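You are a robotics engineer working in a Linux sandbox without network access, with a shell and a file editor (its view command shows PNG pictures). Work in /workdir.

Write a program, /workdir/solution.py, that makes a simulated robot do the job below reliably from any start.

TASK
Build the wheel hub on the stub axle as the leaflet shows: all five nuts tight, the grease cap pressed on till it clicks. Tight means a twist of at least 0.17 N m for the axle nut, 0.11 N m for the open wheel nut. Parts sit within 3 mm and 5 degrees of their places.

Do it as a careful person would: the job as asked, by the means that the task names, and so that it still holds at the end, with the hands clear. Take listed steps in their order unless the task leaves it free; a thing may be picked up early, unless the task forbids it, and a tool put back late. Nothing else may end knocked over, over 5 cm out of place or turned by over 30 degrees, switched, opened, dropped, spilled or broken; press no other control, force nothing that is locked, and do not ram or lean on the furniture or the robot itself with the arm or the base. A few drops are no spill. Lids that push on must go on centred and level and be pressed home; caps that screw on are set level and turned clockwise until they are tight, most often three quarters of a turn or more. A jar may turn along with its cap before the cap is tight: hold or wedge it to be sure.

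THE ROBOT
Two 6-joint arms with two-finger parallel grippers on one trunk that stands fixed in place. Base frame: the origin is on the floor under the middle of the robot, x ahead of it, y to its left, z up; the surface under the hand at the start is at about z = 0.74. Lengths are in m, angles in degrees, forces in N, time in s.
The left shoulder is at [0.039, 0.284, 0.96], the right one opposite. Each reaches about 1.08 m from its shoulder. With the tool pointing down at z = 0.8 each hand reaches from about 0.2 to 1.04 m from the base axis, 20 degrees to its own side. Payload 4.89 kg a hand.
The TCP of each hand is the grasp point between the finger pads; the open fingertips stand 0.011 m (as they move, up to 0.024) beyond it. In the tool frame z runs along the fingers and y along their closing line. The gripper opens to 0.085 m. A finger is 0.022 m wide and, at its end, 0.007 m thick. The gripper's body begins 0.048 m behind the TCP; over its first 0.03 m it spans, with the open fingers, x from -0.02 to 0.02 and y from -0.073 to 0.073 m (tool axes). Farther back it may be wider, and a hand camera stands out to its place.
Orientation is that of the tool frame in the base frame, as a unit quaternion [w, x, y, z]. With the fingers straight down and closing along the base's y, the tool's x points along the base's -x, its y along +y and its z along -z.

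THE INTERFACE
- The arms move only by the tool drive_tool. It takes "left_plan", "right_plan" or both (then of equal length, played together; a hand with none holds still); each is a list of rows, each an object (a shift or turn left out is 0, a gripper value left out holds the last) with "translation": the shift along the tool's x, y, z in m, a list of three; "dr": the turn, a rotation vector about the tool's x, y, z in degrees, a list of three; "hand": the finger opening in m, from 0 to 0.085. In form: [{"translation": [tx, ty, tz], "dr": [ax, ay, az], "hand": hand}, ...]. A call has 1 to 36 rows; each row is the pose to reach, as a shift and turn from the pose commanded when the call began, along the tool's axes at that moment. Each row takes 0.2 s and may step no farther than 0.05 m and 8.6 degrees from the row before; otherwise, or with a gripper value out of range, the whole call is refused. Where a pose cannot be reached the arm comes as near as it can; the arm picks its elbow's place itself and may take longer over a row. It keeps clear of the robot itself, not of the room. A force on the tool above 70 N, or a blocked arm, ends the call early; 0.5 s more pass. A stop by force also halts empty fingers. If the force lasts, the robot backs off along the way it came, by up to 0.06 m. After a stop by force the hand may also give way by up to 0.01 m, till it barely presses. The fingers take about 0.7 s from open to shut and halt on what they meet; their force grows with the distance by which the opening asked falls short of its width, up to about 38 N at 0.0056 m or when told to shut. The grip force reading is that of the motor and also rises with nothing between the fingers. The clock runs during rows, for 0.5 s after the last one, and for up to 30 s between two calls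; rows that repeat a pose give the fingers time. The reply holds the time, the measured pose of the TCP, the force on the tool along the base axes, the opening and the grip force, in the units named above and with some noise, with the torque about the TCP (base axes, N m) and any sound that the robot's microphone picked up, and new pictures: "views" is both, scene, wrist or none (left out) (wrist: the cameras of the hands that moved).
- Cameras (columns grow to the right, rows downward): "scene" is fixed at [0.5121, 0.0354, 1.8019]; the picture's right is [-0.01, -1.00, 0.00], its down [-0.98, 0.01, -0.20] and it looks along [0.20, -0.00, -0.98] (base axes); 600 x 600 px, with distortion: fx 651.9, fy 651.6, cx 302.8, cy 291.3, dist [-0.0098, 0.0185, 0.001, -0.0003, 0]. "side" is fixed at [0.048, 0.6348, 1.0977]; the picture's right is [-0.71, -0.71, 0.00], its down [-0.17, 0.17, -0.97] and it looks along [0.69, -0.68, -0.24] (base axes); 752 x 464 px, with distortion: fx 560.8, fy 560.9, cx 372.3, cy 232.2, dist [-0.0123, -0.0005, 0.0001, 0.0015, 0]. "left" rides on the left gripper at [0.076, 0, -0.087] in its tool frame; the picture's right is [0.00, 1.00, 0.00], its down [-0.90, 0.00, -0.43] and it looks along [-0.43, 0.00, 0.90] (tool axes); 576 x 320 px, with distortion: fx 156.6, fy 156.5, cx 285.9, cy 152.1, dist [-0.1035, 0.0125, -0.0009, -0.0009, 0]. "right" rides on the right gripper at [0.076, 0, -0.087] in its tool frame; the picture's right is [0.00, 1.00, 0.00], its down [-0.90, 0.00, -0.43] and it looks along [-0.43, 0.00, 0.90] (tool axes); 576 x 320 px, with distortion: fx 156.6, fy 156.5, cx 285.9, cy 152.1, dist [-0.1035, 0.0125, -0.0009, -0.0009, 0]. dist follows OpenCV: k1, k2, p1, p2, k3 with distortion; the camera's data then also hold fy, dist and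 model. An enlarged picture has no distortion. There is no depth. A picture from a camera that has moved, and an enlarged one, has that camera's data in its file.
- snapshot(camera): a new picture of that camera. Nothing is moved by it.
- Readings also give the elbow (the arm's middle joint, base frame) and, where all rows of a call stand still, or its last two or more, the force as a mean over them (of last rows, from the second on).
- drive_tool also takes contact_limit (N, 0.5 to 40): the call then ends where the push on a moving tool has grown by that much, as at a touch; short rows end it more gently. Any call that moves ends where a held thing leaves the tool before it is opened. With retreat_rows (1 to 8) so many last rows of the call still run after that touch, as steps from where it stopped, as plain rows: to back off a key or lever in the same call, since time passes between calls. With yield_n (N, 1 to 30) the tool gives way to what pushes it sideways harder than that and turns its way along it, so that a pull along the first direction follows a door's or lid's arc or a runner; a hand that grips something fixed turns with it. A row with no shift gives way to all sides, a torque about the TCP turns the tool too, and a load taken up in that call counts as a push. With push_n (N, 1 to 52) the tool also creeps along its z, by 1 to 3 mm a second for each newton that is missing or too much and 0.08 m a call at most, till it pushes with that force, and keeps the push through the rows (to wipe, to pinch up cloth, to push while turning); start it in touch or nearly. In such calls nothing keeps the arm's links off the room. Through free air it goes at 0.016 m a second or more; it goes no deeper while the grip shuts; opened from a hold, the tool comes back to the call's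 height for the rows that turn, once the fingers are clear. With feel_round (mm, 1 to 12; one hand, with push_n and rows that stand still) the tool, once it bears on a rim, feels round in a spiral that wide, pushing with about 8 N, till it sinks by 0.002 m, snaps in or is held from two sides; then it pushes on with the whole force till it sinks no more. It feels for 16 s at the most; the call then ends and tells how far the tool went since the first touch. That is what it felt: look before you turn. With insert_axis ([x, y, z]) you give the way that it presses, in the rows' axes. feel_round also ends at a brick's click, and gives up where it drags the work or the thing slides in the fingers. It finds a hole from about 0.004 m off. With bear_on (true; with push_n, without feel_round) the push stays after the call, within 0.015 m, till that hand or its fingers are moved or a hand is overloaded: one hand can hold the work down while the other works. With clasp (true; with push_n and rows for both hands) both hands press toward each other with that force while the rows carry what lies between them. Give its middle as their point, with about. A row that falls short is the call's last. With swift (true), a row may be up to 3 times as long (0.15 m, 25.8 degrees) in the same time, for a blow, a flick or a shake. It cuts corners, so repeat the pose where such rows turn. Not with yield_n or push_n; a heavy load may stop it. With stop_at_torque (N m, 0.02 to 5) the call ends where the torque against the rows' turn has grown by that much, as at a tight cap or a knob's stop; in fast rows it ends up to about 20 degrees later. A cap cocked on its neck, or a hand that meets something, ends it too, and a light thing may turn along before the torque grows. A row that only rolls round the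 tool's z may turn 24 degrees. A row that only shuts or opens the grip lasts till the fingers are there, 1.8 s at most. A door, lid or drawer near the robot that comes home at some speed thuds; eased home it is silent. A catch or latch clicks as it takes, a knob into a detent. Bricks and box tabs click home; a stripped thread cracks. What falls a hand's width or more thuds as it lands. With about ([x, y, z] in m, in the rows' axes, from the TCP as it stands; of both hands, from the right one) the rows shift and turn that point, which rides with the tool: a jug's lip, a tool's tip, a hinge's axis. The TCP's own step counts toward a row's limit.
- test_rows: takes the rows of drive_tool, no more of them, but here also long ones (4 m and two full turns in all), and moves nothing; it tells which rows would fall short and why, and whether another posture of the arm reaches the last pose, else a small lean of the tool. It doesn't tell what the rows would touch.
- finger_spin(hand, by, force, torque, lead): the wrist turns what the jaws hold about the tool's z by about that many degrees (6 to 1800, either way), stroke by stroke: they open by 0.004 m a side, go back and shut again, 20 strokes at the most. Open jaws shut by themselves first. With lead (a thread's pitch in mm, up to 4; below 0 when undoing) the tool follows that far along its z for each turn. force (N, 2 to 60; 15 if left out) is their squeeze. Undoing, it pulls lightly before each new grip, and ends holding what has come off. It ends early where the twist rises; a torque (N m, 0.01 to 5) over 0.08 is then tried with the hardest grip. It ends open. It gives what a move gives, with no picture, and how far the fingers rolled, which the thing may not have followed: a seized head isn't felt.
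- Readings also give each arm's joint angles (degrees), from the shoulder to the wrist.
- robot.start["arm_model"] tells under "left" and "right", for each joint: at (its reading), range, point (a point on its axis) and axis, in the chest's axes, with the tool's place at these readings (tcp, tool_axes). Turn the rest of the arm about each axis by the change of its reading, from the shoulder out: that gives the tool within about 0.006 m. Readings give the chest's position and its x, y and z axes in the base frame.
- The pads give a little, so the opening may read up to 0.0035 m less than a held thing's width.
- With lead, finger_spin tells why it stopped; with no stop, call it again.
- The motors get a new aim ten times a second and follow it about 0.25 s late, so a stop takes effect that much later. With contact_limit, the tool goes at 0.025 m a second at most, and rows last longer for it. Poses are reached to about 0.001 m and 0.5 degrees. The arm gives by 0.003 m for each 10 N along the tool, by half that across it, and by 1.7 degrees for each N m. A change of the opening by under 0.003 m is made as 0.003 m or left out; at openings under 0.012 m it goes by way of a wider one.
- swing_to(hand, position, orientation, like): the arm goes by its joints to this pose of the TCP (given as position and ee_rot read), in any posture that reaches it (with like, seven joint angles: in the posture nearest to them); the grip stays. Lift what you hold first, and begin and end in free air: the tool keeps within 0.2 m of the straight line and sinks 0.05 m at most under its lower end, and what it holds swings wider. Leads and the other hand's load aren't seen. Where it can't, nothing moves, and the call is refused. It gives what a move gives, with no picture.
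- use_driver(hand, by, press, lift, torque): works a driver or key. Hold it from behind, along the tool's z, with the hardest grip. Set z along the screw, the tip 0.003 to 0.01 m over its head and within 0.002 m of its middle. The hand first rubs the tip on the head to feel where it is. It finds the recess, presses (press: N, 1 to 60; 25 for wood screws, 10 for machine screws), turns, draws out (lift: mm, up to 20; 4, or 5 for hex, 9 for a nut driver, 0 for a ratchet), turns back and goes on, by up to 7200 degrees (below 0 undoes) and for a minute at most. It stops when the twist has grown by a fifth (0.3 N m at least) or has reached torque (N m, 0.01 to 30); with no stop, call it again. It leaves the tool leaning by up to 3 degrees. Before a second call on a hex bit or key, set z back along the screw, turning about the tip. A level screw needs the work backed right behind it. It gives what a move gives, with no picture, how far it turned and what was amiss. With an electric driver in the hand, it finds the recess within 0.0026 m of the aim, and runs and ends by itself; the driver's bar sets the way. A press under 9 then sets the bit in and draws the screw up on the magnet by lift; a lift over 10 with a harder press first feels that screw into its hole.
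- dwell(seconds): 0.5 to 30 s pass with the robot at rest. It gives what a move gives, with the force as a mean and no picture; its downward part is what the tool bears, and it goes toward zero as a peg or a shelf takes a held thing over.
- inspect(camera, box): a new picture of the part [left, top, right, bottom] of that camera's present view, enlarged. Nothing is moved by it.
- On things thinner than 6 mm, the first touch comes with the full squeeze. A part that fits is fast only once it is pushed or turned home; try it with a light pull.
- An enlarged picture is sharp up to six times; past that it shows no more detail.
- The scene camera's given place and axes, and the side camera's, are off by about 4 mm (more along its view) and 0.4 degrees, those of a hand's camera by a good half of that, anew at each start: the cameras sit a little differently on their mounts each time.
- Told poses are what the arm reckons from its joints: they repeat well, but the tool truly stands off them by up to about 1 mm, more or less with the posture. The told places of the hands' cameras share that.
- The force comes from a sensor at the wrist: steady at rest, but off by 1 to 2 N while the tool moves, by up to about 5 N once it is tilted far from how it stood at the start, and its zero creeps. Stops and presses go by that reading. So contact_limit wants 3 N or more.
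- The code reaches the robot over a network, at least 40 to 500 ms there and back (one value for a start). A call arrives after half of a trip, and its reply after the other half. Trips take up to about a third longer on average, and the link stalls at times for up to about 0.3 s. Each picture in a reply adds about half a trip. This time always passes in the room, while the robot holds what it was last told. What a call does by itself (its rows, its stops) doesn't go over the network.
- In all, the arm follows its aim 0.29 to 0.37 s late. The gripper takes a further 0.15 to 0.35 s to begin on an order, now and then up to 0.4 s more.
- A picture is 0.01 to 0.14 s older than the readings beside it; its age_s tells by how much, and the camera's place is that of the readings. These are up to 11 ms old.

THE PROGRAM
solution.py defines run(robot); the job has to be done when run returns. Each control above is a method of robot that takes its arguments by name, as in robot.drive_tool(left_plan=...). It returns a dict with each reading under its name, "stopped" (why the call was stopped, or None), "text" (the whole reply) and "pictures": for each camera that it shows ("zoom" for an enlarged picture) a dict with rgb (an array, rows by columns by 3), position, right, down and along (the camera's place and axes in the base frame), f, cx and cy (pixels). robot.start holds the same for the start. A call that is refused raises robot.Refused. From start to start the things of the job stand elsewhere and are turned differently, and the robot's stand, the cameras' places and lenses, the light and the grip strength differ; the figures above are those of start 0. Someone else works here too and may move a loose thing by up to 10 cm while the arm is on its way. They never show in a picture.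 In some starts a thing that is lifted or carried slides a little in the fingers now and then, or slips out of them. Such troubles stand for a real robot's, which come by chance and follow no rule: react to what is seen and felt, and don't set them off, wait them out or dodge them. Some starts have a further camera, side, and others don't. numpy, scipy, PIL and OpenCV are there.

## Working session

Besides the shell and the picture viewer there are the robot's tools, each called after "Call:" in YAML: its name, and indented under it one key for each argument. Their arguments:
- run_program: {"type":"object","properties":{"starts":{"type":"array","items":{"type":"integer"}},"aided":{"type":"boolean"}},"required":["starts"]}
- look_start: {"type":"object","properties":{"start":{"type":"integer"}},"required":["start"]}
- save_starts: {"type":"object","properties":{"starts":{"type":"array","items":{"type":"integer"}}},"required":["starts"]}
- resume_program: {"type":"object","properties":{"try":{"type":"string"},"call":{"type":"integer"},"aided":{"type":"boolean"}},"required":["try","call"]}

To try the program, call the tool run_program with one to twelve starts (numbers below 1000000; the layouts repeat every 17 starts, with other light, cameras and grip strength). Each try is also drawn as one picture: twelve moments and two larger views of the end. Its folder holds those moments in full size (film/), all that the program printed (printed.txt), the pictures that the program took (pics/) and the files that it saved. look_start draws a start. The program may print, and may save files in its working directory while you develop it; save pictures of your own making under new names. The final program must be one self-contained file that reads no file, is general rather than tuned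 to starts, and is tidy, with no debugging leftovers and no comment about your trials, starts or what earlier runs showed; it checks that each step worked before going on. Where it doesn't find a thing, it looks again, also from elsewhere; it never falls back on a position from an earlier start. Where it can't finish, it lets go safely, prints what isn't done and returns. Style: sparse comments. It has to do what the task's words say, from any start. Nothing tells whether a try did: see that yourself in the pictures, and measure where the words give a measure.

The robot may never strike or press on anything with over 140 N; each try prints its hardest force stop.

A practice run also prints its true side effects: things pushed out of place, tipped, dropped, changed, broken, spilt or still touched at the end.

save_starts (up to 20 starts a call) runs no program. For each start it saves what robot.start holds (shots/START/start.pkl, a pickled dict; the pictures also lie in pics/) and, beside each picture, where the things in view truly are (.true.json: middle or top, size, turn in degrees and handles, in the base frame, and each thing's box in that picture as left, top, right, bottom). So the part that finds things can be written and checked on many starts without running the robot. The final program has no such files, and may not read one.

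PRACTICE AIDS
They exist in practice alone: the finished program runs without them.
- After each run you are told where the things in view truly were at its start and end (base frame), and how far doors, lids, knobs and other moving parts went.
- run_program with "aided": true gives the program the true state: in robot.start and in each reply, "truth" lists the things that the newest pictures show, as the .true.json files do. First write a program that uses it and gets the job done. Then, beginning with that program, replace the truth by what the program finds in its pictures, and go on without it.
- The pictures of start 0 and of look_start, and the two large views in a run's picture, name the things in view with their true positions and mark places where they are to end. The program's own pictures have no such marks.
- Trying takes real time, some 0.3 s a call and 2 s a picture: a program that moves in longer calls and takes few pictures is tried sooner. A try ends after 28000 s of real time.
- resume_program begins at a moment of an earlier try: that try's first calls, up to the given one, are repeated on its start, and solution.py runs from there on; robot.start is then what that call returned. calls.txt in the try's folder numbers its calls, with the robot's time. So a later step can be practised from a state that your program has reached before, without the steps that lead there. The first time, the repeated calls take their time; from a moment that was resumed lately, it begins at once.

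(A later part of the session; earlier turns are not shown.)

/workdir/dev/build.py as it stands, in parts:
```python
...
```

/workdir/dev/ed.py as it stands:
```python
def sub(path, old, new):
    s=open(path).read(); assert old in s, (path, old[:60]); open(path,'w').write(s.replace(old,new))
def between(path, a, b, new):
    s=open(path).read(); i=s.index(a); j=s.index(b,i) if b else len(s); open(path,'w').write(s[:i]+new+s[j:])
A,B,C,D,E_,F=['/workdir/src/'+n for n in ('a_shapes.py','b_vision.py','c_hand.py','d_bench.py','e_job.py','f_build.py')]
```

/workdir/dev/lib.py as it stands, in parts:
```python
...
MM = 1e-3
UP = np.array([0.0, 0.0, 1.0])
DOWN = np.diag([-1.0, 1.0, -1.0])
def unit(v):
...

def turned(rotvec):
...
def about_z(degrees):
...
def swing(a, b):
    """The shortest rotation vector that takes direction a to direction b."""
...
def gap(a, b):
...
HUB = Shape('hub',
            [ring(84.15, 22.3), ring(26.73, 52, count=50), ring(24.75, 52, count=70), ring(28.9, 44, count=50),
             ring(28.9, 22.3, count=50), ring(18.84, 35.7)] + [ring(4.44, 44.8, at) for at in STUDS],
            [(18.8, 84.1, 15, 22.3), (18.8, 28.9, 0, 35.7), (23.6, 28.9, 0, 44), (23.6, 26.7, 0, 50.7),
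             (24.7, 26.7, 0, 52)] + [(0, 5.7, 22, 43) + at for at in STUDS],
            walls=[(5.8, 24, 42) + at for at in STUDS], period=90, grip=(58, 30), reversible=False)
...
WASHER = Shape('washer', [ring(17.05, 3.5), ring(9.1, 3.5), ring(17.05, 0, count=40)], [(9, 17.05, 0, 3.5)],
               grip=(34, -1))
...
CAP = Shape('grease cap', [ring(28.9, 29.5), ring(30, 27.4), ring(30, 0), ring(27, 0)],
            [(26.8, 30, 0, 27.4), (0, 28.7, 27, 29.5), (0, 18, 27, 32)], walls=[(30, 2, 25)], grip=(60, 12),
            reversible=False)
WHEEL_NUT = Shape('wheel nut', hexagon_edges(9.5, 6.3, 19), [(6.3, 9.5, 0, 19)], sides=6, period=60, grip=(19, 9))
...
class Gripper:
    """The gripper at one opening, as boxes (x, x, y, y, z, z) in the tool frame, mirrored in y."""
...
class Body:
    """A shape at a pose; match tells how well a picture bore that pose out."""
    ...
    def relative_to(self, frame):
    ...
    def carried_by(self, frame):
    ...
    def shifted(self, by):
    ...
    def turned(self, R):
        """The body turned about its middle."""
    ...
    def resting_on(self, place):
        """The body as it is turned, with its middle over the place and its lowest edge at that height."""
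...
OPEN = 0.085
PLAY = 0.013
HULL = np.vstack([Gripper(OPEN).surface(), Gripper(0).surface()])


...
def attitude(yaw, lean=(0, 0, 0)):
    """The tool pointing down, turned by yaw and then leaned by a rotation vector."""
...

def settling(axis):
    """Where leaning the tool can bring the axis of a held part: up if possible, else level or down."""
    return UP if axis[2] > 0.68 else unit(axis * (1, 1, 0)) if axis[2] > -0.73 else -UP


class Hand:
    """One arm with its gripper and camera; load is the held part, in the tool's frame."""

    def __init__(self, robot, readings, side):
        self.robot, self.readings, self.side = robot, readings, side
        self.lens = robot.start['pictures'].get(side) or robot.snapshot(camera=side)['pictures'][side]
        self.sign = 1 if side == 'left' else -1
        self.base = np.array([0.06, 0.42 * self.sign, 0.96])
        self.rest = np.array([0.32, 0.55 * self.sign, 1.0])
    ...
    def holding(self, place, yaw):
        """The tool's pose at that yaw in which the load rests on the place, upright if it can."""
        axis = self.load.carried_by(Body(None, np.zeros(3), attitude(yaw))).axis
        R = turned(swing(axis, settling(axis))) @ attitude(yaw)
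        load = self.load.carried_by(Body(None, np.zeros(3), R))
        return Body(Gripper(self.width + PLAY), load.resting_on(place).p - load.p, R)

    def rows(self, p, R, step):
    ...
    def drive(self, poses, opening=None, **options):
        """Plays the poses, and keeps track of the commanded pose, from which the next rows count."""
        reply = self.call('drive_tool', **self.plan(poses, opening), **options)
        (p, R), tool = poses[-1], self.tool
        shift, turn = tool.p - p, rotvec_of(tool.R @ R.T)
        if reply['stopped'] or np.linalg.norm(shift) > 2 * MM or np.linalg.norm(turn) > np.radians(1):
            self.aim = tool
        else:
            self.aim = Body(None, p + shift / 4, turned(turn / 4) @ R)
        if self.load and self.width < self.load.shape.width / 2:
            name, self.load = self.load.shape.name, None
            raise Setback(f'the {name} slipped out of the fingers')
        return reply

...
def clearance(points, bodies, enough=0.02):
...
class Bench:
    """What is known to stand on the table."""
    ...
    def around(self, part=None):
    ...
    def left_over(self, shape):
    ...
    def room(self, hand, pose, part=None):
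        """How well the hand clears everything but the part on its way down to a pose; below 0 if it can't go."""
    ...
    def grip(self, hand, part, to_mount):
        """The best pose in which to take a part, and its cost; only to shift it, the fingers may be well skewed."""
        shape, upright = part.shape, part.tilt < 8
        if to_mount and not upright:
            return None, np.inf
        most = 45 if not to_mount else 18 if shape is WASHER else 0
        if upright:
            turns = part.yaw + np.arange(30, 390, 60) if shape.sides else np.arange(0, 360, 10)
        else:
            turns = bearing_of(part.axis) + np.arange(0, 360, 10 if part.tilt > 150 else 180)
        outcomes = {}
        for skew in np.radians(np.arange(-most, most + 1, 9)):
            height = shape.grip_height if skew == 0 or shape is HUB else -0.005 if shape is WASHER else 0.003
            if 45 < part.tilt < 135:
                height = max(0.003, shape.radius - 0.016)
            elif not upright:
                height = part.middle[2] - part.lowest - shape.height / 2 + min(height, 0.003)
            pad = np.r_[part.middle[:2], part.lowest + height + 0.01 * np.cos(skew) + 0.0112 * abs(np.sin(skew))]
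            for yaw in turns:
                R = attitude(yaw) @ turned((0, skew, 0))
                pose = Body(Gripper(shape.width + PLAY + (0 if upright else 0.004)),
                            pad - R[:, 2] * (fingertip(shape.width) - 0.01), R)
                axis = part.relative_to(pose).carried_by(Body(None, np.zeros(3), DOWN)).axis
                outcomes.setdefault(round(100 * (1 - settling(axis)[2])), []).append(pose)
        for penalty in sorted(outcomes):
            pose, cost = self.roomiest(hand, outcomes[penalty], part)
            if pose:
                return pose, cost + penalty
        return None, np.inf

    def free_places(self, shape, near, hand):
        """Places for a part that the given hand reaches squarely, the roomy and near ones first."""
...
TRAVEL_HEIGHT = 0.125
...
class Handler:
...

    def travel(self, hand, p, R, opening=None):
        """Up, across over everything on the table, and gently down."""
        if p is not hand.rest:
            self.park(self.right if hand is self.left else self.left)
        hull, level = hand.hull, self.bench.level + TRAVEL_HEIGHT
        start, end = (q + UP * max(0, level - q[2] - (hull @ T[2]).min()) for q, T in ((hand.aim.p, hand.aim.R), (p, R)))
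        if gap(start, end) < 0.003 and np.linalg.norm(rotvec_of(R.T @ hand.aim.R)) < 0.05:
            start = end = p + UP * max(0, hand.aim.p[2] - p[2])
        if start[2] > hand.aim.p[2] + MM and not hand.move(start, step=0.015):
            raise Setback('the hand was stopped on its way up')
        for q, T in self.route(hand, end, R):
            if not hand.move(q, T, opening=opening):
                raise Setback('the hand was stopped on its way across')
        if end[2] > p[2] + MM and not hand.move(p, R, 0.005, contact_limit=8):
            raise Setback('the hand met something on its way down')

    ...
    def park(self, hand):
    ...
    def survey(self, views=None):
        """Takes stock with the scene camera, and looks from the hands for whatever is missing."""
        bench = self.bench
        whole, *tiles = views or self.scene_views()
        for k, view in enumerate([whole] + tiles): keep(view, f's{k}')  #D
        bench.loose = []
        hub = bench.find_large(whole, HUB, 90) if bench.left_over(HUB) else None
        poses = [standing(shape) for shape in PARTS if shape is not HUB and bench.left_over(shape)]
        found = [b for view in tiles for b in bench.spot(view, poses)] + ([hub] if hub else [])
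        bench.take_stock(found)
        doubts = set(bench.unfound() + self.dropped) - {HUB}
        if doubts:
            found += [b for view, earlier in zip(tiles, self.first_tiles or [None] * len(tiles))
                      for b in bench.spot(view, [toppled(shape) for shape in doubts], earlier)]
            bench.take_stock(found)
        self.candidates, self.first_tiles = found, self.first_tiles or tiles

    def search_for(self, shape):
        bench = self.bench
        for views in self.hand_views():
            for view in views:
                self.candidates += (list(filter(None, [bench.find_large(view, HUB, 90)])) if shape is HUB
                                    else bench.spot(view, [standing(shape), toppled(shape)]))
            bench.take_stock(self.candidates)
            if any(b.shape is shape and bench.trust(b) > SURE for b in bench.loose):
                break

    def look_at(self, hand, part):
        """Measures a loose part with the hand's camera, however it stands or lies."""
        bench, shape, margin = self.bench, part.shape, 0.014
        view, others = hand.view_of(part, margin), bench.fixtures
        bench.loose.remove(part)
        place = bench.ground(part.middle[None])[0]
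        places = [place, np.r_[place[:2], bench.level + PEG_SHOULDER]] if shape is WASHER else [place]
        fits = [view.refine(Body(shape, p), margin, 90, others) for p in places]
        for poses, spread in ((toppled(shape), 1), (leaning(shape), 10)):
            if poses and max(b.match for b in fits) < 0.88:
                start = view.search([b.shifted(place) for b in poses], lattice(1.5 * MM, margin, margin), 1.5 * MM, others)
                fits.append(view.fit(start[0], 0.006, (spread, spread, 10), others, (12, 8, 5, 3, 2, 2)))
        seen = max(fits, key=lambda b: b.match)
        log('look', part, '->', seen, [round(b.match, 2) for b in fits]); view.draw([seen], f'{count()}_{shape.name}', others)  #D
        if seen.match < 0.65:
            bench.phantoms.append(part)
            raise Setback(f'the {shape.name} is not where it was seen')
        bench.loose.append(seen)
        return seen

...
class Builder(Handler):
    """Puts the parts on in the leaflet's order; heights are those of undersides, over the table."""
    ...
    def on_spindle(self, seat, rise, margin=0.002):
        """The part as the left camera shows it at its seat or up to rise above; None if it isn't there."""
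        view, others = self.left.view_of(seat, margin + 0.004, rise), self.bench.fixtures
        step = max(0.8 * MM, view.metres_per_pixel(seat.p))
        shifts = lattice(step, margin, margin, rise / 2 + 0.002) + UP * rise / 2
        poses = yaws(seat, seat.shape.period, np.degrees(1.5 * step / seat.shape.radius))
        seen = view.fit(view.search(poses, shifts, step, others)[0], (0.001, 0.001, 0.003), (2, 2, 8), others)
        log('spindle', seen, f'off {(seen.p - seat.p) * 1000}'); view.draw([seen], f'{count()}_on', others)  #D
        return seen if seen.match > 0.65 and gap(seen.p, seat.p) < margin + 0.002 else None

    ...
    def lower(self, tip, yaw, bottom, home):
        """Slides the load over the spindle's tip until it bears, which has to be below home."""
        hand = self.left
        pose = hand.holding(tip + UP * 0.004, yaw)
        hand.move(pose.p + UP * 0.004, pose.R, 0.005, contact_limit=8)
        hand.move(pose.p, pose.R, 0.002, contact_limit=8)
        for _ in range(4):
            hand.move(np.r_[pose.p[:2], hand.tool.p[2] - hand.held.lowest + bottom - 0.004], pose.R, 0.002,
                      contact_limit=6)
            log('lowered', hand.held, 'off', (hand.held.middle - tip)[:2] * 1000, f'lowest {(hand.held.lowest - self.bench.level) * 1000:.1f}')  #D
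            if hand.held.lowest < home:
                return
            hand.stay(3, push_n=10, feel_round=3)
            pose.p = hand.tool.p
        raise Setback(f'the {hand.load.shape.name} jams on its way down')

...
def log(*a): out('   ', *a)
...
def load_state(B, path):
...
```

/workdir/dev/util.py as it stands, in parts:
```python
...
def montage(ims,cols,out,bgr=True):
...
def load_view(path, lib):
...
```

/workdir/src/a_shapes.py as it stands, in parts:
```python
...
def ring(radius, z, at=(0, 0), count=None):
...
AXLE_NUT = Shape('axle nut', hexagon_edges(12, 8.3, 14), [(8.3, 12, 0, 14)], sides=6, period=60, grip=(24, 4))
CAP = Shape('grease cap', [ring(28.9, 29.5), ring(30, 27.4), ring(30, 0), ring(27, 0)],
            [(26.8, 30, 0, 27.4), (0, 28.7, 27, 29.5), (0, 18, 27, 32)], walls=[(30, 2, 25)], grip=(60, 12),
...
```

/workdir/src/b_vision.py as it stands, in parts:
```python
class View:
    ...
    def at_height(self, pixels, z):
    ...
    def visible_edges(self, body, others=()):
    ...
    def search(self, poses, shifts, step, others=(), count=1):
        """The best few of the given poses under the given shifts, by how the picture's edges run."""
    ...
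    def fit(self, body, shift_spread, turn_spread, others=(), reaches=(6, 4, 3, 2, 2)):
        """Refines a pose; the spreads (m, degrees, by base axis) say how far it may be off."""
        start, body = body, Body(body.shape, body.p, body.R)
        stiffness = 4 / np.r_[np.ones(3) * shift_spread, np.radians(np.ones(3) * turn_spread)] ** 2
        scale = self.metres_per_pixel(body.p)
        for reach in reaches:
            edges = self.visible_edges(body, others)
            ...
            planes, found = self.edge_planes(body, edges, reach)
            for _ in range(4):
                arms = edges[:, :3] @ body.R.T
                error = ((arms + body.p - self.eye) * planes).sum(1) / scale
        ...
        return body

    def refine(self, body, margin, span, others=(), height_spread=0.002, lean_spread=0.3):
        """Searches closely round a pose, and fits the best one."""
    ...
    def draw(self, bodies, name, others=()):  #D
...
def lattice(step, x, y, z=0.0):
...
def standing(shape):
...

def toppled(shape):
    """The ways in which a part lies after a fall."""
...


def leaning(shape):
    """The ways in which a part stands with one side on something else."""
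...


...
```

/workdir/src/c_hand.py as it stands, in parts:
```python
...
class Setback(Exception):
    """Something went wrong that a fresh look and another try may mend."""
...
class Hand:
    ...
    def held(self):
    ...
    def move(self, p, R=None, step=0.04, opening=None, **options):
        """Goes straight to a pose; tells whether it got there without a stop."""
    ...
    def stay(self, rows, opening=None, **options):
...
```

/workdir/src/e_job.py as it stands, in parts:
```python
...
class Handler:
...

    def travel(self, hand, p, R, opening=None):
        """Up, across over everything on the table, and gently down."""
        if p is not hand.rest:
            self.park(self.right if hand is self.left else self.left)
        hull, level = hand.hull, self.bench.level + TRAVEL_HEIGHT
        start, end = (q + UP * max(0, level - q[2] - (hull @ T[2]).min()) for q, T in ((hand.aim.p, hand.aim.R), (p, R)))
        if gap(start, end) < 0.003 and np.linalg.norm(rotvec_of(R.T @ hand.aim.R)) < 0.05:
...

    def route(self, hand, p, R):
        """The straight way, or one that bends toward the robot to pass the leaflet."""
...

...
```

View /tmp/a.png

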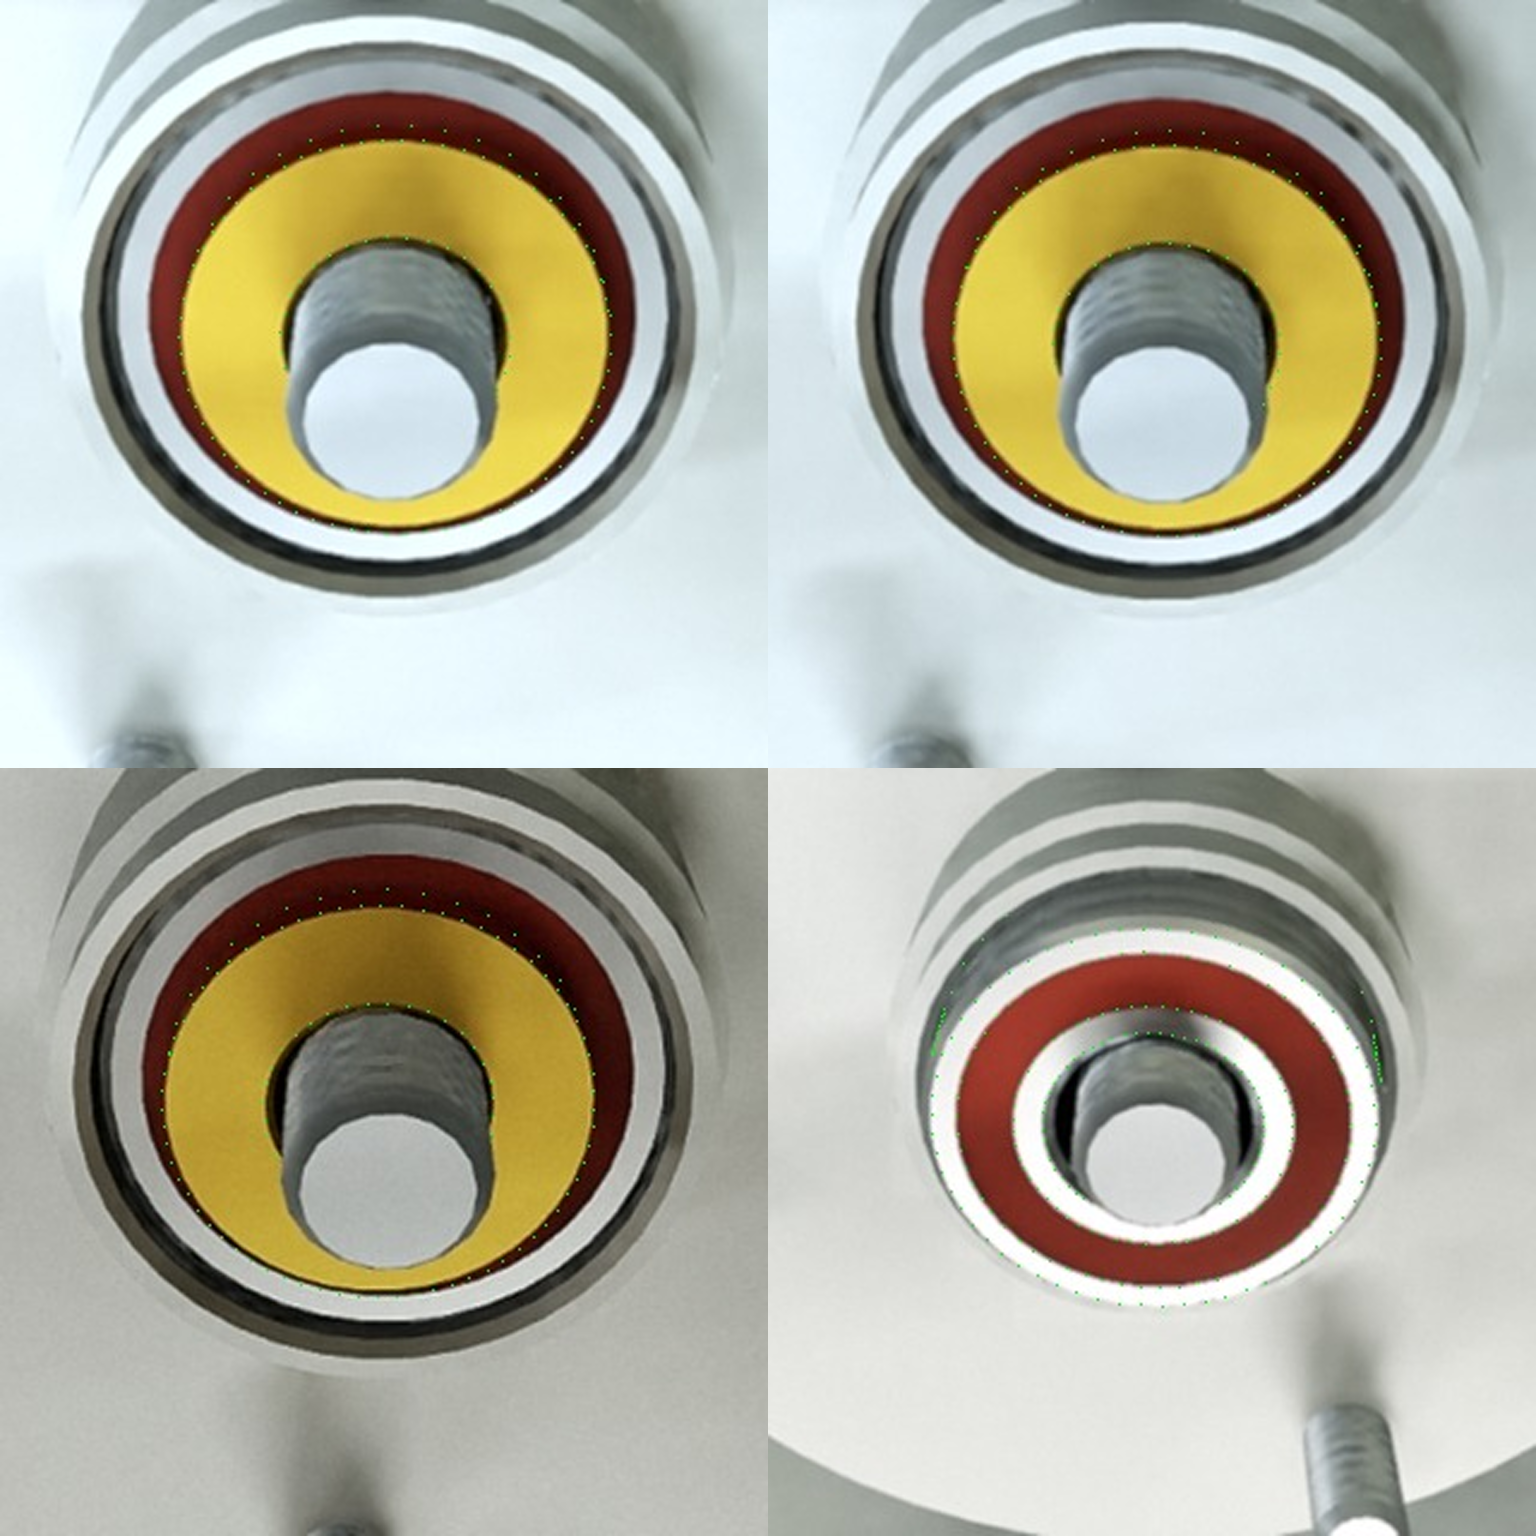

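```bash
cd /workdir && ls runs/015_start33/state_* | tail -9; grep -A12 'wheel nut slipped' runs/015_start33/log.txt | cut -c1-220; cat > dev/off.py <<'E'
import sys,time,os,types; sys.path.insert(0,'/workdir/dev')
from util import *
import lib
from lib import *
os.chdir('/tmp')
lib.log=print
class FakeHand(Hand):
    def __init__(s,side,p=(0.6,0,0.9),R=DOWN,w=0.085):
        s.side=side; s.sign=1 if side=='left' else -1; s.base=np.array([0.06,0.42*s.sign,0.96]); s.rest=np.array([0.32,0.55*s.sign,1.0])
        s.aim=Body(None,p,R); s.load=None; s.w=w; s.mount=None
    @property
    def width(s): return s.w
    @property
    def tool(s): return Body(Gripper(s.w),s.aim.p,s.aim.R)
def state(run,start,n):
    B=Builder.__new__(Builder); B.bench=Bench(); B.left,B.right=FakeHand('left'),FakeHand('right')
    fs=sorted(glob.glob(f'/workdir/runs/{run:03d}_start{start}/state_*.pkl'))
    load_state(B,[f for f in fs if int(f[-8:-4])<=n][-1]); return B
def view(run,start,n): return load_view(f'/workdir/runs/{run:03d}_start{start}/view_{n:04d}.pkl',lib)
E
cat > /tmp/t1.py <<'E'
import sys; sys.path.insert(0,'/workdir/dev')
from off import *
B=state(15,33,326); h=B.right; h.w=0.0221; h.aim=Body(None,[.7195,-.2855,.7668],attitude(88.2,np.radians([-45,1.6,0])))
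print(h.load, h.held, B.bench.extent)
pl=B.bench.free_places(WHEEL_NUT,h.tool.p,B.left); print(len(pl), pl[:3])
for yaw in range(0,360,20):
    pose=h.holding(pl[0],yaw); print(yaw, pose, B.bench.room(h,pose), h.load.carried_by(pose))
E
python3 dev/build.py lib; python3 /tmp/t1.py
```

```text
runs/015_start33/state_0091.pkl
runs/015_start33/state_0109.pkl
runs/015_start33/state_0147.pkl
runs/015_start33/state_0171.pkl
runs/015_start33/state_0211.pkl
runs/015_start33/state_0251.pkl
runs/015_start33/state_0283.pkl
runs/015_start33/state_0294.pkl
runs/015_start33/state_0325.pkl
    SETBACK the wheel nut slipped out of the fingers
[295] 851.0 R drive_ n1 h30  [ 716.7 -200.7  896.9] yaw -6.0 [0.  0.2] F [-0.4 -1.1 -0.4] T [ 0.16 -0.09  0.01] w 30.0 g 0.0 
[296] 854.7 R drive_ n15 h85  [ 319.6 -549.7 1000.1] yaw -0.3 [0.  0.1] F [ 0.1 -1.3 -0.4] T [ 0.2   0.   -0.01] w 85.1 g 0.0 
    stock peg(757,-197,739 1.00) wheel nut(906,-89,739 0.94) wheel nut(988,8,739 0.92)
    stock peg(757,-197,739 1.00) wheel nut(906,-89,739 0.94) wheel nut(988,8,739 0.92) wheel nut(717,-296,739 T 0.82)
[314] 871.6 L drive_ n17 h32  [751.6  94.5 887.4] yaw 4.9 [0.1 0.3] F [-0.3  0.8 -0.8] T [-0.12 -0.02  0.02] w 32.5 g 0.0 
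[315] 872.7 L drive_ n2  {'contact_limit': 8} [751.9  94.6 885.5] yaw 4.9 [0.1 0.2] F [ 0.   0.7 -0.4] T [-0.11  0.01  0.03] w 32.5 g 0.1 
    spindle <wheel nut [748.8  96.4 799.2] yaw -21.0 lean [0.2 0.3] m 0.31> off [-2.37  2.21 -2.48]
    grip <tool [ 717.1 -286.2  767.4] yaw -92.6 lean [-45.    2.1] m 0.00> room 15.8
[317] 874.3 L drive_ n2   [751.9  94.7 887.6] yaw 4.9 [0.1 0.2] F [-0.2  0.3 -1. ] T [-0.05 -0.02  0.01] w 32.5 g 0.1 
[318] 878.4 L drive_ n17 h85  [319.3 549.4 999. ] yaw 0.1 [ 0. -0.] F [-0.3  0.  -0.2] T [-0.02 -0.05  0.01] w 85.1 g 0.1 
[319] 882.7 R drive_ n18 h36  [ 716.3 -286.   889.5] yaw 87.2 [-44.9   2.1] F [-2.6 -0.6 -0.9] T [-0.05 -0.27  0.29] w 36.7 g 0.1 
[320] 886.6 R drive_ n16  {'contact_limit': 8} [ 716.7 -285.9  817.6] yaw 87.1 [-44.8   2. ] F [-2.3 -0.7 -0.6] T [-0.01 -0.24  0.28] w 36.4 g 0.0 
<wheel nut [ 1.1  0.  26.5] yaw -179.7 lean [-0.1 46.6] m 0.85> <wheel nut [ 718.8 -305.   748.9] yaw -91.1 lean [88.4 -3. ] m 0.85> (array([ 0.7 , -0.28]), array([1.  , 0.39]))
182 [array([ 0.7 , -0.12,  0.74]), array([ 0.72, -0.11,  0.74]), array([ 0.73, -0.11,  0.74])]
0 <tool [ 681.8 -123.6  758.4] yaw -179.9 lean [ -0.1 -46.6] m 0.00> -0.0027425629764791237 <wheel nut [ 700.2 -123.6  739.4] yaw -0.2 lean [ 0. -0.] m 0.85>
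20 <tool [ 682.9 -129.9  758.4] yaw -159.9 lean [ 15.8 -43.8] m 0.00> -0.0027425629764790127 <wheel nut [ 700.2 -123.6  739.4] yaw 19.8 lean [-0. -0.] m 0.85>
40 <tool [ 686.1 -135.5  758.4] yaw -139.9 lean [ 29.8 -35.7] m 0.00> -0.0027425629764790127 <wheel nut [ 700.2 -123.6  739.4] yaw 39.8 lean [-0.  0.] m 0.85>
60 <tool [ 691.  -139.6  758.4] yaw -119.9 lean [ 40.3 -23.4] m 0.00> -0.0027425629764791237 <wheel nut [ 700.2 -123.6  739.4] yaw 59.8 lean [ 0. -0.] m 0.85>
80 <tool [ 697.  -141.8  758.4] yaw -99.9 lean [45.8 -8.2] m 0.00> -0.0027425629764790127 <wheel nut [ 700.2 -123.6  739.4] yaw 79.8 lean [-0.  0.] m 0.85>
100 <tool [ 703.4 -141.8  758.4] yaw -79.9 lean [45.9  8. ] m 0.00> -0.0027425629764791237 <wheel nut [ 700.2 -123.6  739.4] yaw 99.8 lean [0. 0.] m 0.85>
120 <tool [ 709.4 -139.6  758.4] yaw -59.9 lean [40.4 23.2] m 0.00> -0.0027425629764791237 <wheel nut [ 700.2 -123.6  739.4] yaw 119.8 lean [0. 0.] m 0.85>
140 <tool [ 714.4 -135.5  758.4] yaw -39.9 lean [30.  35.6] m 0.00> -0.0027425629764791237 <wheel nut [ 700.2 -123.6  739.4] yaw 139.8 lean [-0.  0.] m 0.85>
160 <tool [ 717.6 -130.   758.4] yaw -19.9 lean [16.  43.7] m 0.00> -0.0027425629764791237 <wheel nut [ 700.2 -123.6  739.4] yaw 159.8 lean [-0.  0.] m 0.85>
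180 <tool [ 718.7 -123.7  758.4] yaw 0.1 lean [ 0.1 46.6] m 0.00> -1.0 <wheel nut [ 700.2 -123.6  739.4] yaw 179.8 lean [-0.  0.] m 0.85>
200 <tool [ 717.6 -117.3  758.4] yaw 20.1 lean [-15.8  43.8] m 0.00> -1.0 <wheel nut [ 700.2 -123.6  739.4] yaw -160.2 lean [-0.  0.] m 0.85>
220 <tool [ 714.4 -111.8  758.4] yaw 40.1 lean [-29.8  35.7] m 0.00> -1.0 <wheel nut [ 700.2 -123.6  739.4] yaw -140.2 lean [ 0. -0.] m 0.85>
240 <tool [ 709.5 -107.7  758.4] yaw 60.1 lean [-40.3  23.4] m 0.00> -1.0 <wheel nut [ 700.2 -123.6  739.4] yaw -120.2 lean [-0. -0.] m 0.85>
260 <tool [ 703.5 -105.4  758.4] yaw 80.1 lean [-45.8   8.2] m 0.00> -0.0027425629764790127 <wheel nut [ 700.2 -123.6  739.4] yaw -100.2 lean [ 0. -0.] m 0.85>
280 <tool [ 697.1 -105.4  758.4] yaw 100.1 lean [-45.9  -8. ] m 0.00> -0.0027425629764791237 <wheel nut [ 700.2 -123.6  739.4] yaw -80.2 lean [ 0. -0.] m 0.85>
300 <tool [ 691.  -107.6  758.4] yaw 120.1 lean [-40.4 -23.2] m 0.00> -0.0027425629764790127 <wheel nut [ 700.2 -123.6  739.4] yaw -60.2 lean [ 0. -0.] m 0.85>
320 <tool [ 686.1 -111.7  758.4] yaw 140.1 lean [-30.  -35.6] m 0.00> -0.0027425629764790127 <wheel nut [ 700.2 -123.6  739.4] yaw -40.2 lean [0. 0.] m 0.85>
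340 <tool [ 682.9 -117.3  758.4] yaw 160.1 lean [-16.  -43.7] m 0.00> -0.0027425629764790127 <wheel nut [ 700.2 -123.6  739.4] yaw -20.2 lean [0. 0.] m 0.85>
```

```bash
cd /workdir && cp -r src src_old3 && python3 - <<'E'
import sys; sys.path.insert(0,'dev')
from ed import *
between(B,"def toppled(shape):","def leaning",'''def lying(shape):
    """The ways in which a part lies on its side after a fall."""
    body = Body(shape, np.zeros(3), turned((0, np.pi / 2, 0)))
    turns = range(0, 180 if shape.reversible else 360, 10) if shape not in (HUB, WASHER) else ()
    return [body.turned(about_z(a)).resting_on(np.zeros(3)) for a in turns]


def upside_down(shape):
    return [Body(shape, np.zeros(3), DOWN).resting_on(np.zeros(3))] if shape is CAP else []


''')
between(C,"def settling(axis):","class Hand",'''def righting(load):
    """The tool's attitude, at yaw 0, that stands its load up or at least lays it down."""
    axis = load.carried_by(Body(None, np.zeros(3), DOWN)).axis
    lean = swing(axis, UP if axis[2] > 0.55 else unit(axis * (1, 1, 0)) if axis[2] > -0.83 else -UP)
    return attitude(0, lean * min(1, CAMERA_SIDE_LEAN / max(-lean[1], 1e-6)))


''')
sub(C,"PLAY = 0.013\n","PLAY = 0.013\nCAMERA_SIDE_LEAN = np.radians(36)\n")
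sub(C,'''        axis = self.load.carried_by(Body(None, np.zeros(3), attitude(yaw))).axis
        R = turned(swing(axis, settling(axis))) @ attitude(yaw)
''','''        R = about_z(yaw) @ righting(self.load)
''')
sub(C,"if self.load and self.width < self.load.shape.width / 2:","if self.load and (self.width < self.load.shape.width / 2 or 'left the tool' in str(reply['stopped'])):")
sub(D,"most = 45 if not to_mount","most = 54 if not to_mount")
sub(D,'''                axis = part.relative_to(pose).carried_by(Body(None, np.zeros(3), DOWN)).axis
                outcomes.setdefault(round(100 * (1 - settling(axis)[2])), []).append(pose)
''','''                load = part.relative_to(pose)
                tilt_left = load.carried_by(Body(None, np.zeros(3), righting(load))).tilt
                outcomes.setdefault(10 * round(tilt_left / 10), []).append(pose)
''')
sub(E_,"[toppled(shape) for shape in doubts]","[lying(shape) for shape in doubts] + [upside_down(shape) for shape in doubts]")
sub(E_,"[standing(shape), toppled(shape)]","[standing(shape), lying(shape), upside_down(shape)]")
sub(E_,'''        for poses, spread in ((toppled(shape), 1), (leaning(shape), 10)):''','''        fits += [view.refine(b.shifted(place), margin, 0, others) for b in upside_down(shape)]
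        for poses, spread in ((lying(shape), 1), (leaning(shape), 10)):''')
sub(F,'''        seen = view.fit(view.search(poses, shifts, step, others)[0], (0.001, 0.001, 0.003), (2, 2, 8), others)
''','''        starts = view.search(poses, shifts, step, others)[0], view.search(poses, lattice(step / 2, MM, MM), step, others)[0]
        seen = max((view.fit(start, (0.001, 0.001, 0.003), (2, 2, 8), others, reaches)
                    for start in starts for reaches in ((6, 4, 3, 2, 2), (2, 2, 2))), key=lambda b: b.match)
''')
E
python3 dev/build.py lib
cat > /tmp/t2.py <<'E'
import sys,re; sys.path.insert(0,'/workdir/dev')
from off import *
lib.log=lambda *a:None
for f in sorted(glob.glob('/workdir/runs/01[45]_start*/dbg_*_grease cap.jpg')):
    run,start,n=map(int,re.search(r'(\d+)_start(\d+)/dbg_(\d+)',f).groups())
    v=view(run,start,n); lvl=0.7395
    c=v.at_height(np.array(v.rgb.shape[1::-1])/2,lvl+.016); c[2]=lvl
    a=v.refine(Body(CAP,c),.014,0); b=v.refine(upside_down(CAP)[0].shifted(c),.014,0)
    print(run,start,n,round(a.match,2),round(b.match,2),len(v.visible_edges(a)),len(v.visible_edges(b)), (a.lowest-lvl).round(4), (b.lowest-lvl).round(4))
E
python3 /tmp/t2.py
```

```text
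14 0 250 0.85 0.51 248 266 0.0008 0.0012
14 0 264 0.89 0.46 255 263 0.0014 0.0017
14 11 225 0.9 0.46 258 263 0.0009 0.0013
14 2 249 0.87 0.42 255 263 0.0001 0.0004
14 2 263 0.91 0.42 258 263 0.0011 0.0008
14 6 248 0.87 0.52 253 266 0.0014 0.0002
14 6 262 0.87 0.5 256 263 0.002 0.0014
14 8 221 0.83 0.46 255 265 0.0006 -0.0003
14 8 235 0.85 0.4 258 263 0.0008 0.0009
15 30 208 0.89 0.58 259 263 0.0016 -0.0008
15 30 222 0.91 0.52 257 263 0.0006 -0.0004
15 31 104 0.92 0.46 256 263 0.0012 0.0013
15 31 473 0.91 0.47 258 264 0.0011 0.0017
15 32 235 0.03 0.04 260 260 0.0001 0.0003
15 32 257 0.83 0.45 258 266 0.001 -0.0003
15 32 271 0.88 0.46 258 263 0.0006 0.0001
15 33 216 0.88 0.5 258 264 0.0005 0.0008
15 33 230 0.83 0.45 259 264 0.0009 0.0004
15 34 253 0.82 0.5 254 265 0.0002 -0.0003
15 34 266 0.86 0.46 255 263 0.0001 0.0004
15 35 326 0.86 0.42 258 263 0.0006 0.0002
15 38 243 0.89 0.49 257 263 0.0012 0.0009
15 39 208 0.91 0.57 261 263 0.001 0.0
15 39 222 0.9 0.52 256 263 0.0002 -0.0006
15 40 333 0.86 0.52 257 265 0.0005 -0.0
15 40 366 0.72 0.71 259 264 -0.0003 -0.0005
15 40 412 0.76 0.7 258 263 -0.0006 -0.0008
15 40 416 0.81 0.76 256 263 -0.0006 -0.0009
15 40 462 0.63 0.71 258 263 0.0027 -0.0004
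15 40 508 0.8 0.71 257 264 -0.0004 -0.0005
15 40 554 0.71 0.73 256 263 0.0024 -0.0006
15 40 558 0.81 0.79 255 263 -0.0004 -0.0008
```

```bash
cd /workdir && cat > /tmp/t3.py <<'E'
import sys,re; sys.path.insert(0,'/workdir/dev')
from off import *
ims=[]
for n in (366,416):
    v=view(15,40,n); lvl=0.7395
    c=v.at_height(np.array(v.rgb.shape[1::-1])/2,lvl+.016); c[2]=lvl
    b=v.refine(upside_down(CAP)[0].shifted(c),.014,0); print(b)
    v.rgb=(255*(v.rgb/255.)**0.45).astype(np.uint8)
    ims.append(cv2.resize(v.draw([b],'x')[30:300,160:420],None,fx=3,fy=3,interpolation=cv2.INTER_CUBIC))
montage(ims,2,'/tmp/a.png')
E
python3 /tmp/t3.py
```

```text
<grease cap [657.  -45.9 771. ] yaw 178.7 lean [-0.  -0.1] m 0.71>
<grease cap [854.5 311.8 770.6] yaw 179.0 lean [ 0.1 -0.1] m 0.76>
```

View /tmp/a.png

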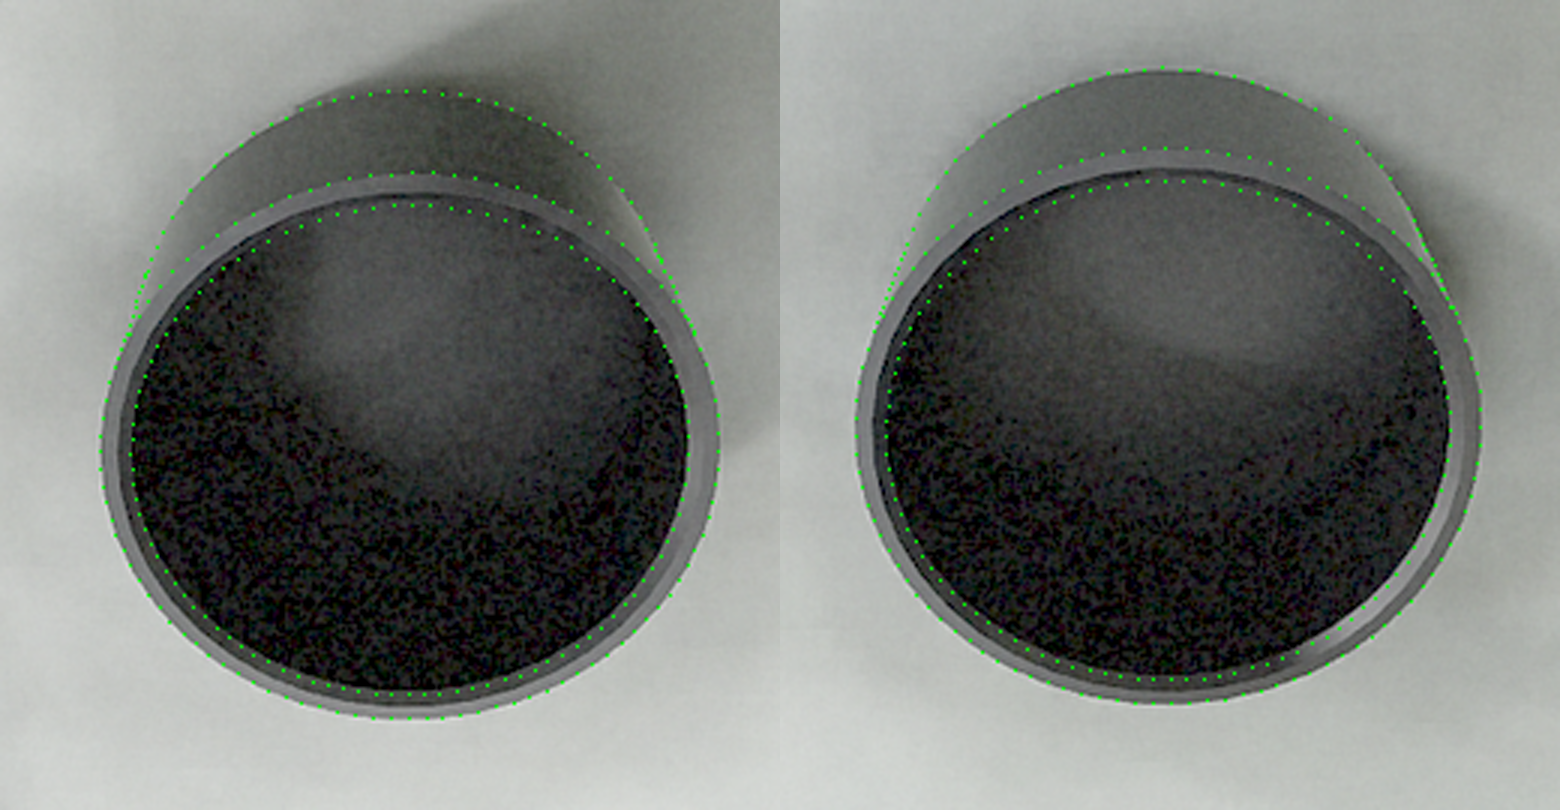

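```bash
cd /workdir && for m in "ring(28.3, 0)" "ring(28.4, 0), ring(26.85, 1.5, count=50)"; do python3 - "$m" <<'E'
import sys,re; sys.path.insert(0,'dev')
from ed import *
s=open(A).read()
s=re.sub(r"ring\(30, 0\), ring.*\],\n", "ring(30, 0), "+sys.argv[1]+"],\n", s); open(A,'w').write(s)
E
grep -n "^CAP" src/a_shapes.py; python3 dev/build.py lib; python3 /tmp/t2.py | awk '{printf "%s/%s ", $4,$5}'; echo; done
```

```text
162:CAP = Shape('grease cap', [ring(28.9, 29.5), ring(30, 27.4), ring(30, 0), ring(28.3, 0)],
0.86/0.54 0.89/0.68 0.9/0.59 0.87/0.56 0.92/0.65 0.89/0.55 0.87/0.63 0.86/0.56 0.86/0.55 0.89/0.66 0.91/0.56 0.92/0.61 0.91/0.67 0.03/0.03 0.87/0.56 0.89/0.58 0.89/0.57 0.84/0.56 0.85/0.54 0.86/0.55 0.87/0.59 0.9/0.64 0.91/0.66 0.91/0.59 0.9/0.54 0.74/0.88 0.77/0.89 0.81/0.94 0.64/0.87 0.81/0.88 0.71/0.88 0.81/0.92 
162:CAP = Shape('grease cap', [ring(28.9, 29.5), ring(30, 27.4), ring(30, 0), ring(28.4, 0), ring(26.85, 1.5, count=50)],
0.85/0.51 0.88/0.56 0.89/0.58 0.85/0.55 0.91/0.61 0.88/0.55 0.87/0.58 0.86/0.53 0.86/0.56 0.88/0.55 0.9/0.53 0.92/0.58 0.91/0.59 0.03/0.02 0.87/0.49 0.88/0.57 0.89/0.57 0.84/0.56 0.84/0.54 0.85/0.55 0.87/0.57 0.89/0.58 0.9/0.57 0.9/0.6 0.89/0.53 0.74/0.81 0.76/0.81 0.82/0.89 0.63/0.78 0.81/0.81 0.7/0.8 0.81/0.86 
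```

```bash
cd /workdir && python3 - <<'E'
import sys; sys.path.insert(0,'dev')
from ed import *
sub(A,"ring(28.4, 0), ring(26.85, 1.5, count=50)]","ring(28.3, 0)]")
between(F,"        for _ in range(4):\n            hand.move(np.r_[pose.p[:2]","        raise Setback(f'the {hand.load.shape.name} jams",'''        for spiral in (2, 3, 4, None):
            hand.move(np.r_[pose.p[:2], hand.tool.p[2] - hand.held.lowest + bottom - 0.004], pose.R, 0.002,
                      contact_limit=6)
            log('lowered', hand.held, 'off', (hand.held.middle - tip)[:2] * 1000, f'lowest {(hand.held.lowest - self.bench.level) * 1000:.1f}')  #D
            if hand.held.lowest < home:
                return
            if spiral:
                borne = hand.tool.p[2]
                hand.stay(3, push_n=10, feel_round=spiral)
                if hand.tool.p[2] < borne - 0.0015:
                    pose.p = hand.tool.p
                else:
                    hand.move(np.r_[pose.p[:2], borne + 0.002], pose.R, 0.002)
''')
between(E_,"    def travel(","        if gap(start, end) < 0.003",'''    def travel(self, hand, p, R, opening=None, height=TRAVEL_HEIGHT):
        """Up, across over everything on the table, and gently down."""
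        if p is not hand.rest:
            self.park(self.right if hand is self.left else self.left)
        hull, level = hand.hull, self.bench.level + height
        start, end = (q + UP * max(0, level - q[2] - (hull @ T[2]).min()) for q, T in ((hand.aim.p, hand.aim.R), (p, R)))
''')
E
grep -n "def rows" -A8 src/c_hand.py
```

```text
101:    def rows(self, p, R, step):
102-        tool = self.aim
103-        (yaw0, lean0), (yaw1, lean1) = self.angles(tool.p, tool.R), self.angles(p, R)
104-        turn = abs(yaw1 - yaw0) + np.degrees(np.linalg.norm(lean1 - lean0))
105-        count = max(1, int(np.ceil(max(np.linalg.norm(p - tool.p) / step, turn / 8))))
106-        return [(tool.p + s * (p - tool.p), attitude(yaw0 + s * (yaw1 - yaw0), lean0 + s * (lean1 - lean0)))
107-                for s in np.arange(1, count + 1) / count]
108-
109-    def plan(self, poses, opening=None):
```

```bash
cd /workdir && python3 - <<'E'
import sys; sys.path.insert(0,'dev')
from ed import *
between(E_,"    def travel(","        if gap(start, end) < 0.003",'''    def travel(self, hand, p, R, opening=None):
        """Up, across over everything on the table, and gently down."""
        if p is not hand.rest:
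            self.park(self.right if hand is self.left else self.left)
        start, end = self.crossing(hand, p, R)
''')
sub(E_,"    def route(self",'''    def crossing(self, hand, p, R):
        """The ends of the way across; a load bound for the table is kept low if nothing tall is between."""
        hull, bench = hand.hull, self.bench
        for height in (0.07 if bench.left_over(HUB) else 0.05, TRAVEL_HEIGHT):
            start, end = (q + UP * max(0, bench.level + height - q[2] - (hull @ T[2]).min())
                          for q, T in ((hand.aim.p, hand.aim.R), (p, R)))
            lift = start - hand.aim.p
            if hand.load and end[2] > p[2] + MM and clearance(np.vstack(
                    [q + lift + hull @ T.T for q, T in hand.rows(end - lift, R, 0.015)]), bench.around()) > 0.015:
                break
        return start, end

    def route(self''')
E
python3 dev/build.py lib; sed -n 1,60p src/e_job.py
```

```text
TRAVEL_HEIGHT = 0.125
ATTEMPTS = 7


class Handler:
    """Finds the parts and brings them to the left hand."""

    def __init__(self, robot):
        readings = dict(robot.start)
        self.left, self.right = (Hand(robot, readings, side) for side in ('left', 'right'))
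        self.scene = robot.start['pictures'].get('scene') or robot.snapshot(camera='scene')['pictures']['scene']
        self.scene_error = np.zeros(3)
        self.bench, self.candidates, self.dropped, self.first_tiles = Bench(), [], [], []

    def travel(self, hand, p, R, opening=None):
        """Up, across over everything on the table, and gently down."""
        if p is not hand.rest:
            self.park(self.right if hand is self.left else self.left)
        start, end = self.crossing(hand, p, R)
        if gap(start, end) < 0.003 and np.linalg.norm(rotvec_of(R.T @ hand.aim.R)) < 0.05:
            start = end = p + UP * max(0, hand.aim.p[2] - p[2])
        if start[2] > hand.aim.p[2] + MM and not hand.move(start, step=0.015):
            raise Setback('the hand was stopped on its way up')
        for q, T in self.route(hand, end, R):
            if not hand.move(q, T, opening=opening):
                raise Setback('the hand was stopped on its way across')
        if end[2] > p[2] + MM and not hand.move(p, R, 0.005, contact_limit=8):
            raise Setback('the hand met something on its way down')

    def crossing(self, hand, p, R):
        """The ends of the way across; a load bound for the table is kept low if nothing tall is between."""
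        hull, bench = hand.hull, self.bench
        for height in (0.07 if bench.left_over(HUB) else 0.05, TRAVEL_HEIGHT):
            start, end = (q + UP * max(0, bench.level + height - q[2] - (hull @ T[2]).min())
                          for q, T in ((hand.aim.p, hand.aim.R), (p, R)))
            lift = start - hand.aim.p
            if hand.load and end[2] > p[2] + MM and clearance(np.vstack(
                    [q + lift + hull @ T.T for q, T in hand.rows(end - lift, R, 0.015)]), bench.around()) > 0.015:
                break
        return start, end

    def route(self, hand, p, R):
        """The straight way, or one that bends toward the robot to pass the leaflet."""
        rows, hull = hand.rows(p, R, 0.03), hand.hull[::5]
        tent = 1 - np.abs(np.linspace(-1, 1, len(rows) + 1)[1:])
        for bend in (0, 0.04, 0.08, 0.12, 0.16):
            swept = np.vstack([q - (bend * s, 0, 0) + hull @ T.T for s, (q, T) in zip(tent, rows)])
            if not self.bench.leaflet or clearance(swept, [self.bench.leaflet]) > 0.005:
                q, T = rows[(len(rows) - 1) // 2]
                return [(q - (bend, 0, 0), T), (p, R)] if bend else [(p, R)]
        return [(p, R)]

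    def park(self, hand):
        if gap(hand.aim.p, hand.rest) > 0.02:
            self.travel(hand, hand.rest, attitude(0), OPEN)

    def scene_views(self):
        """The whole bench from the scene camera, then its enlarged parts."""
```

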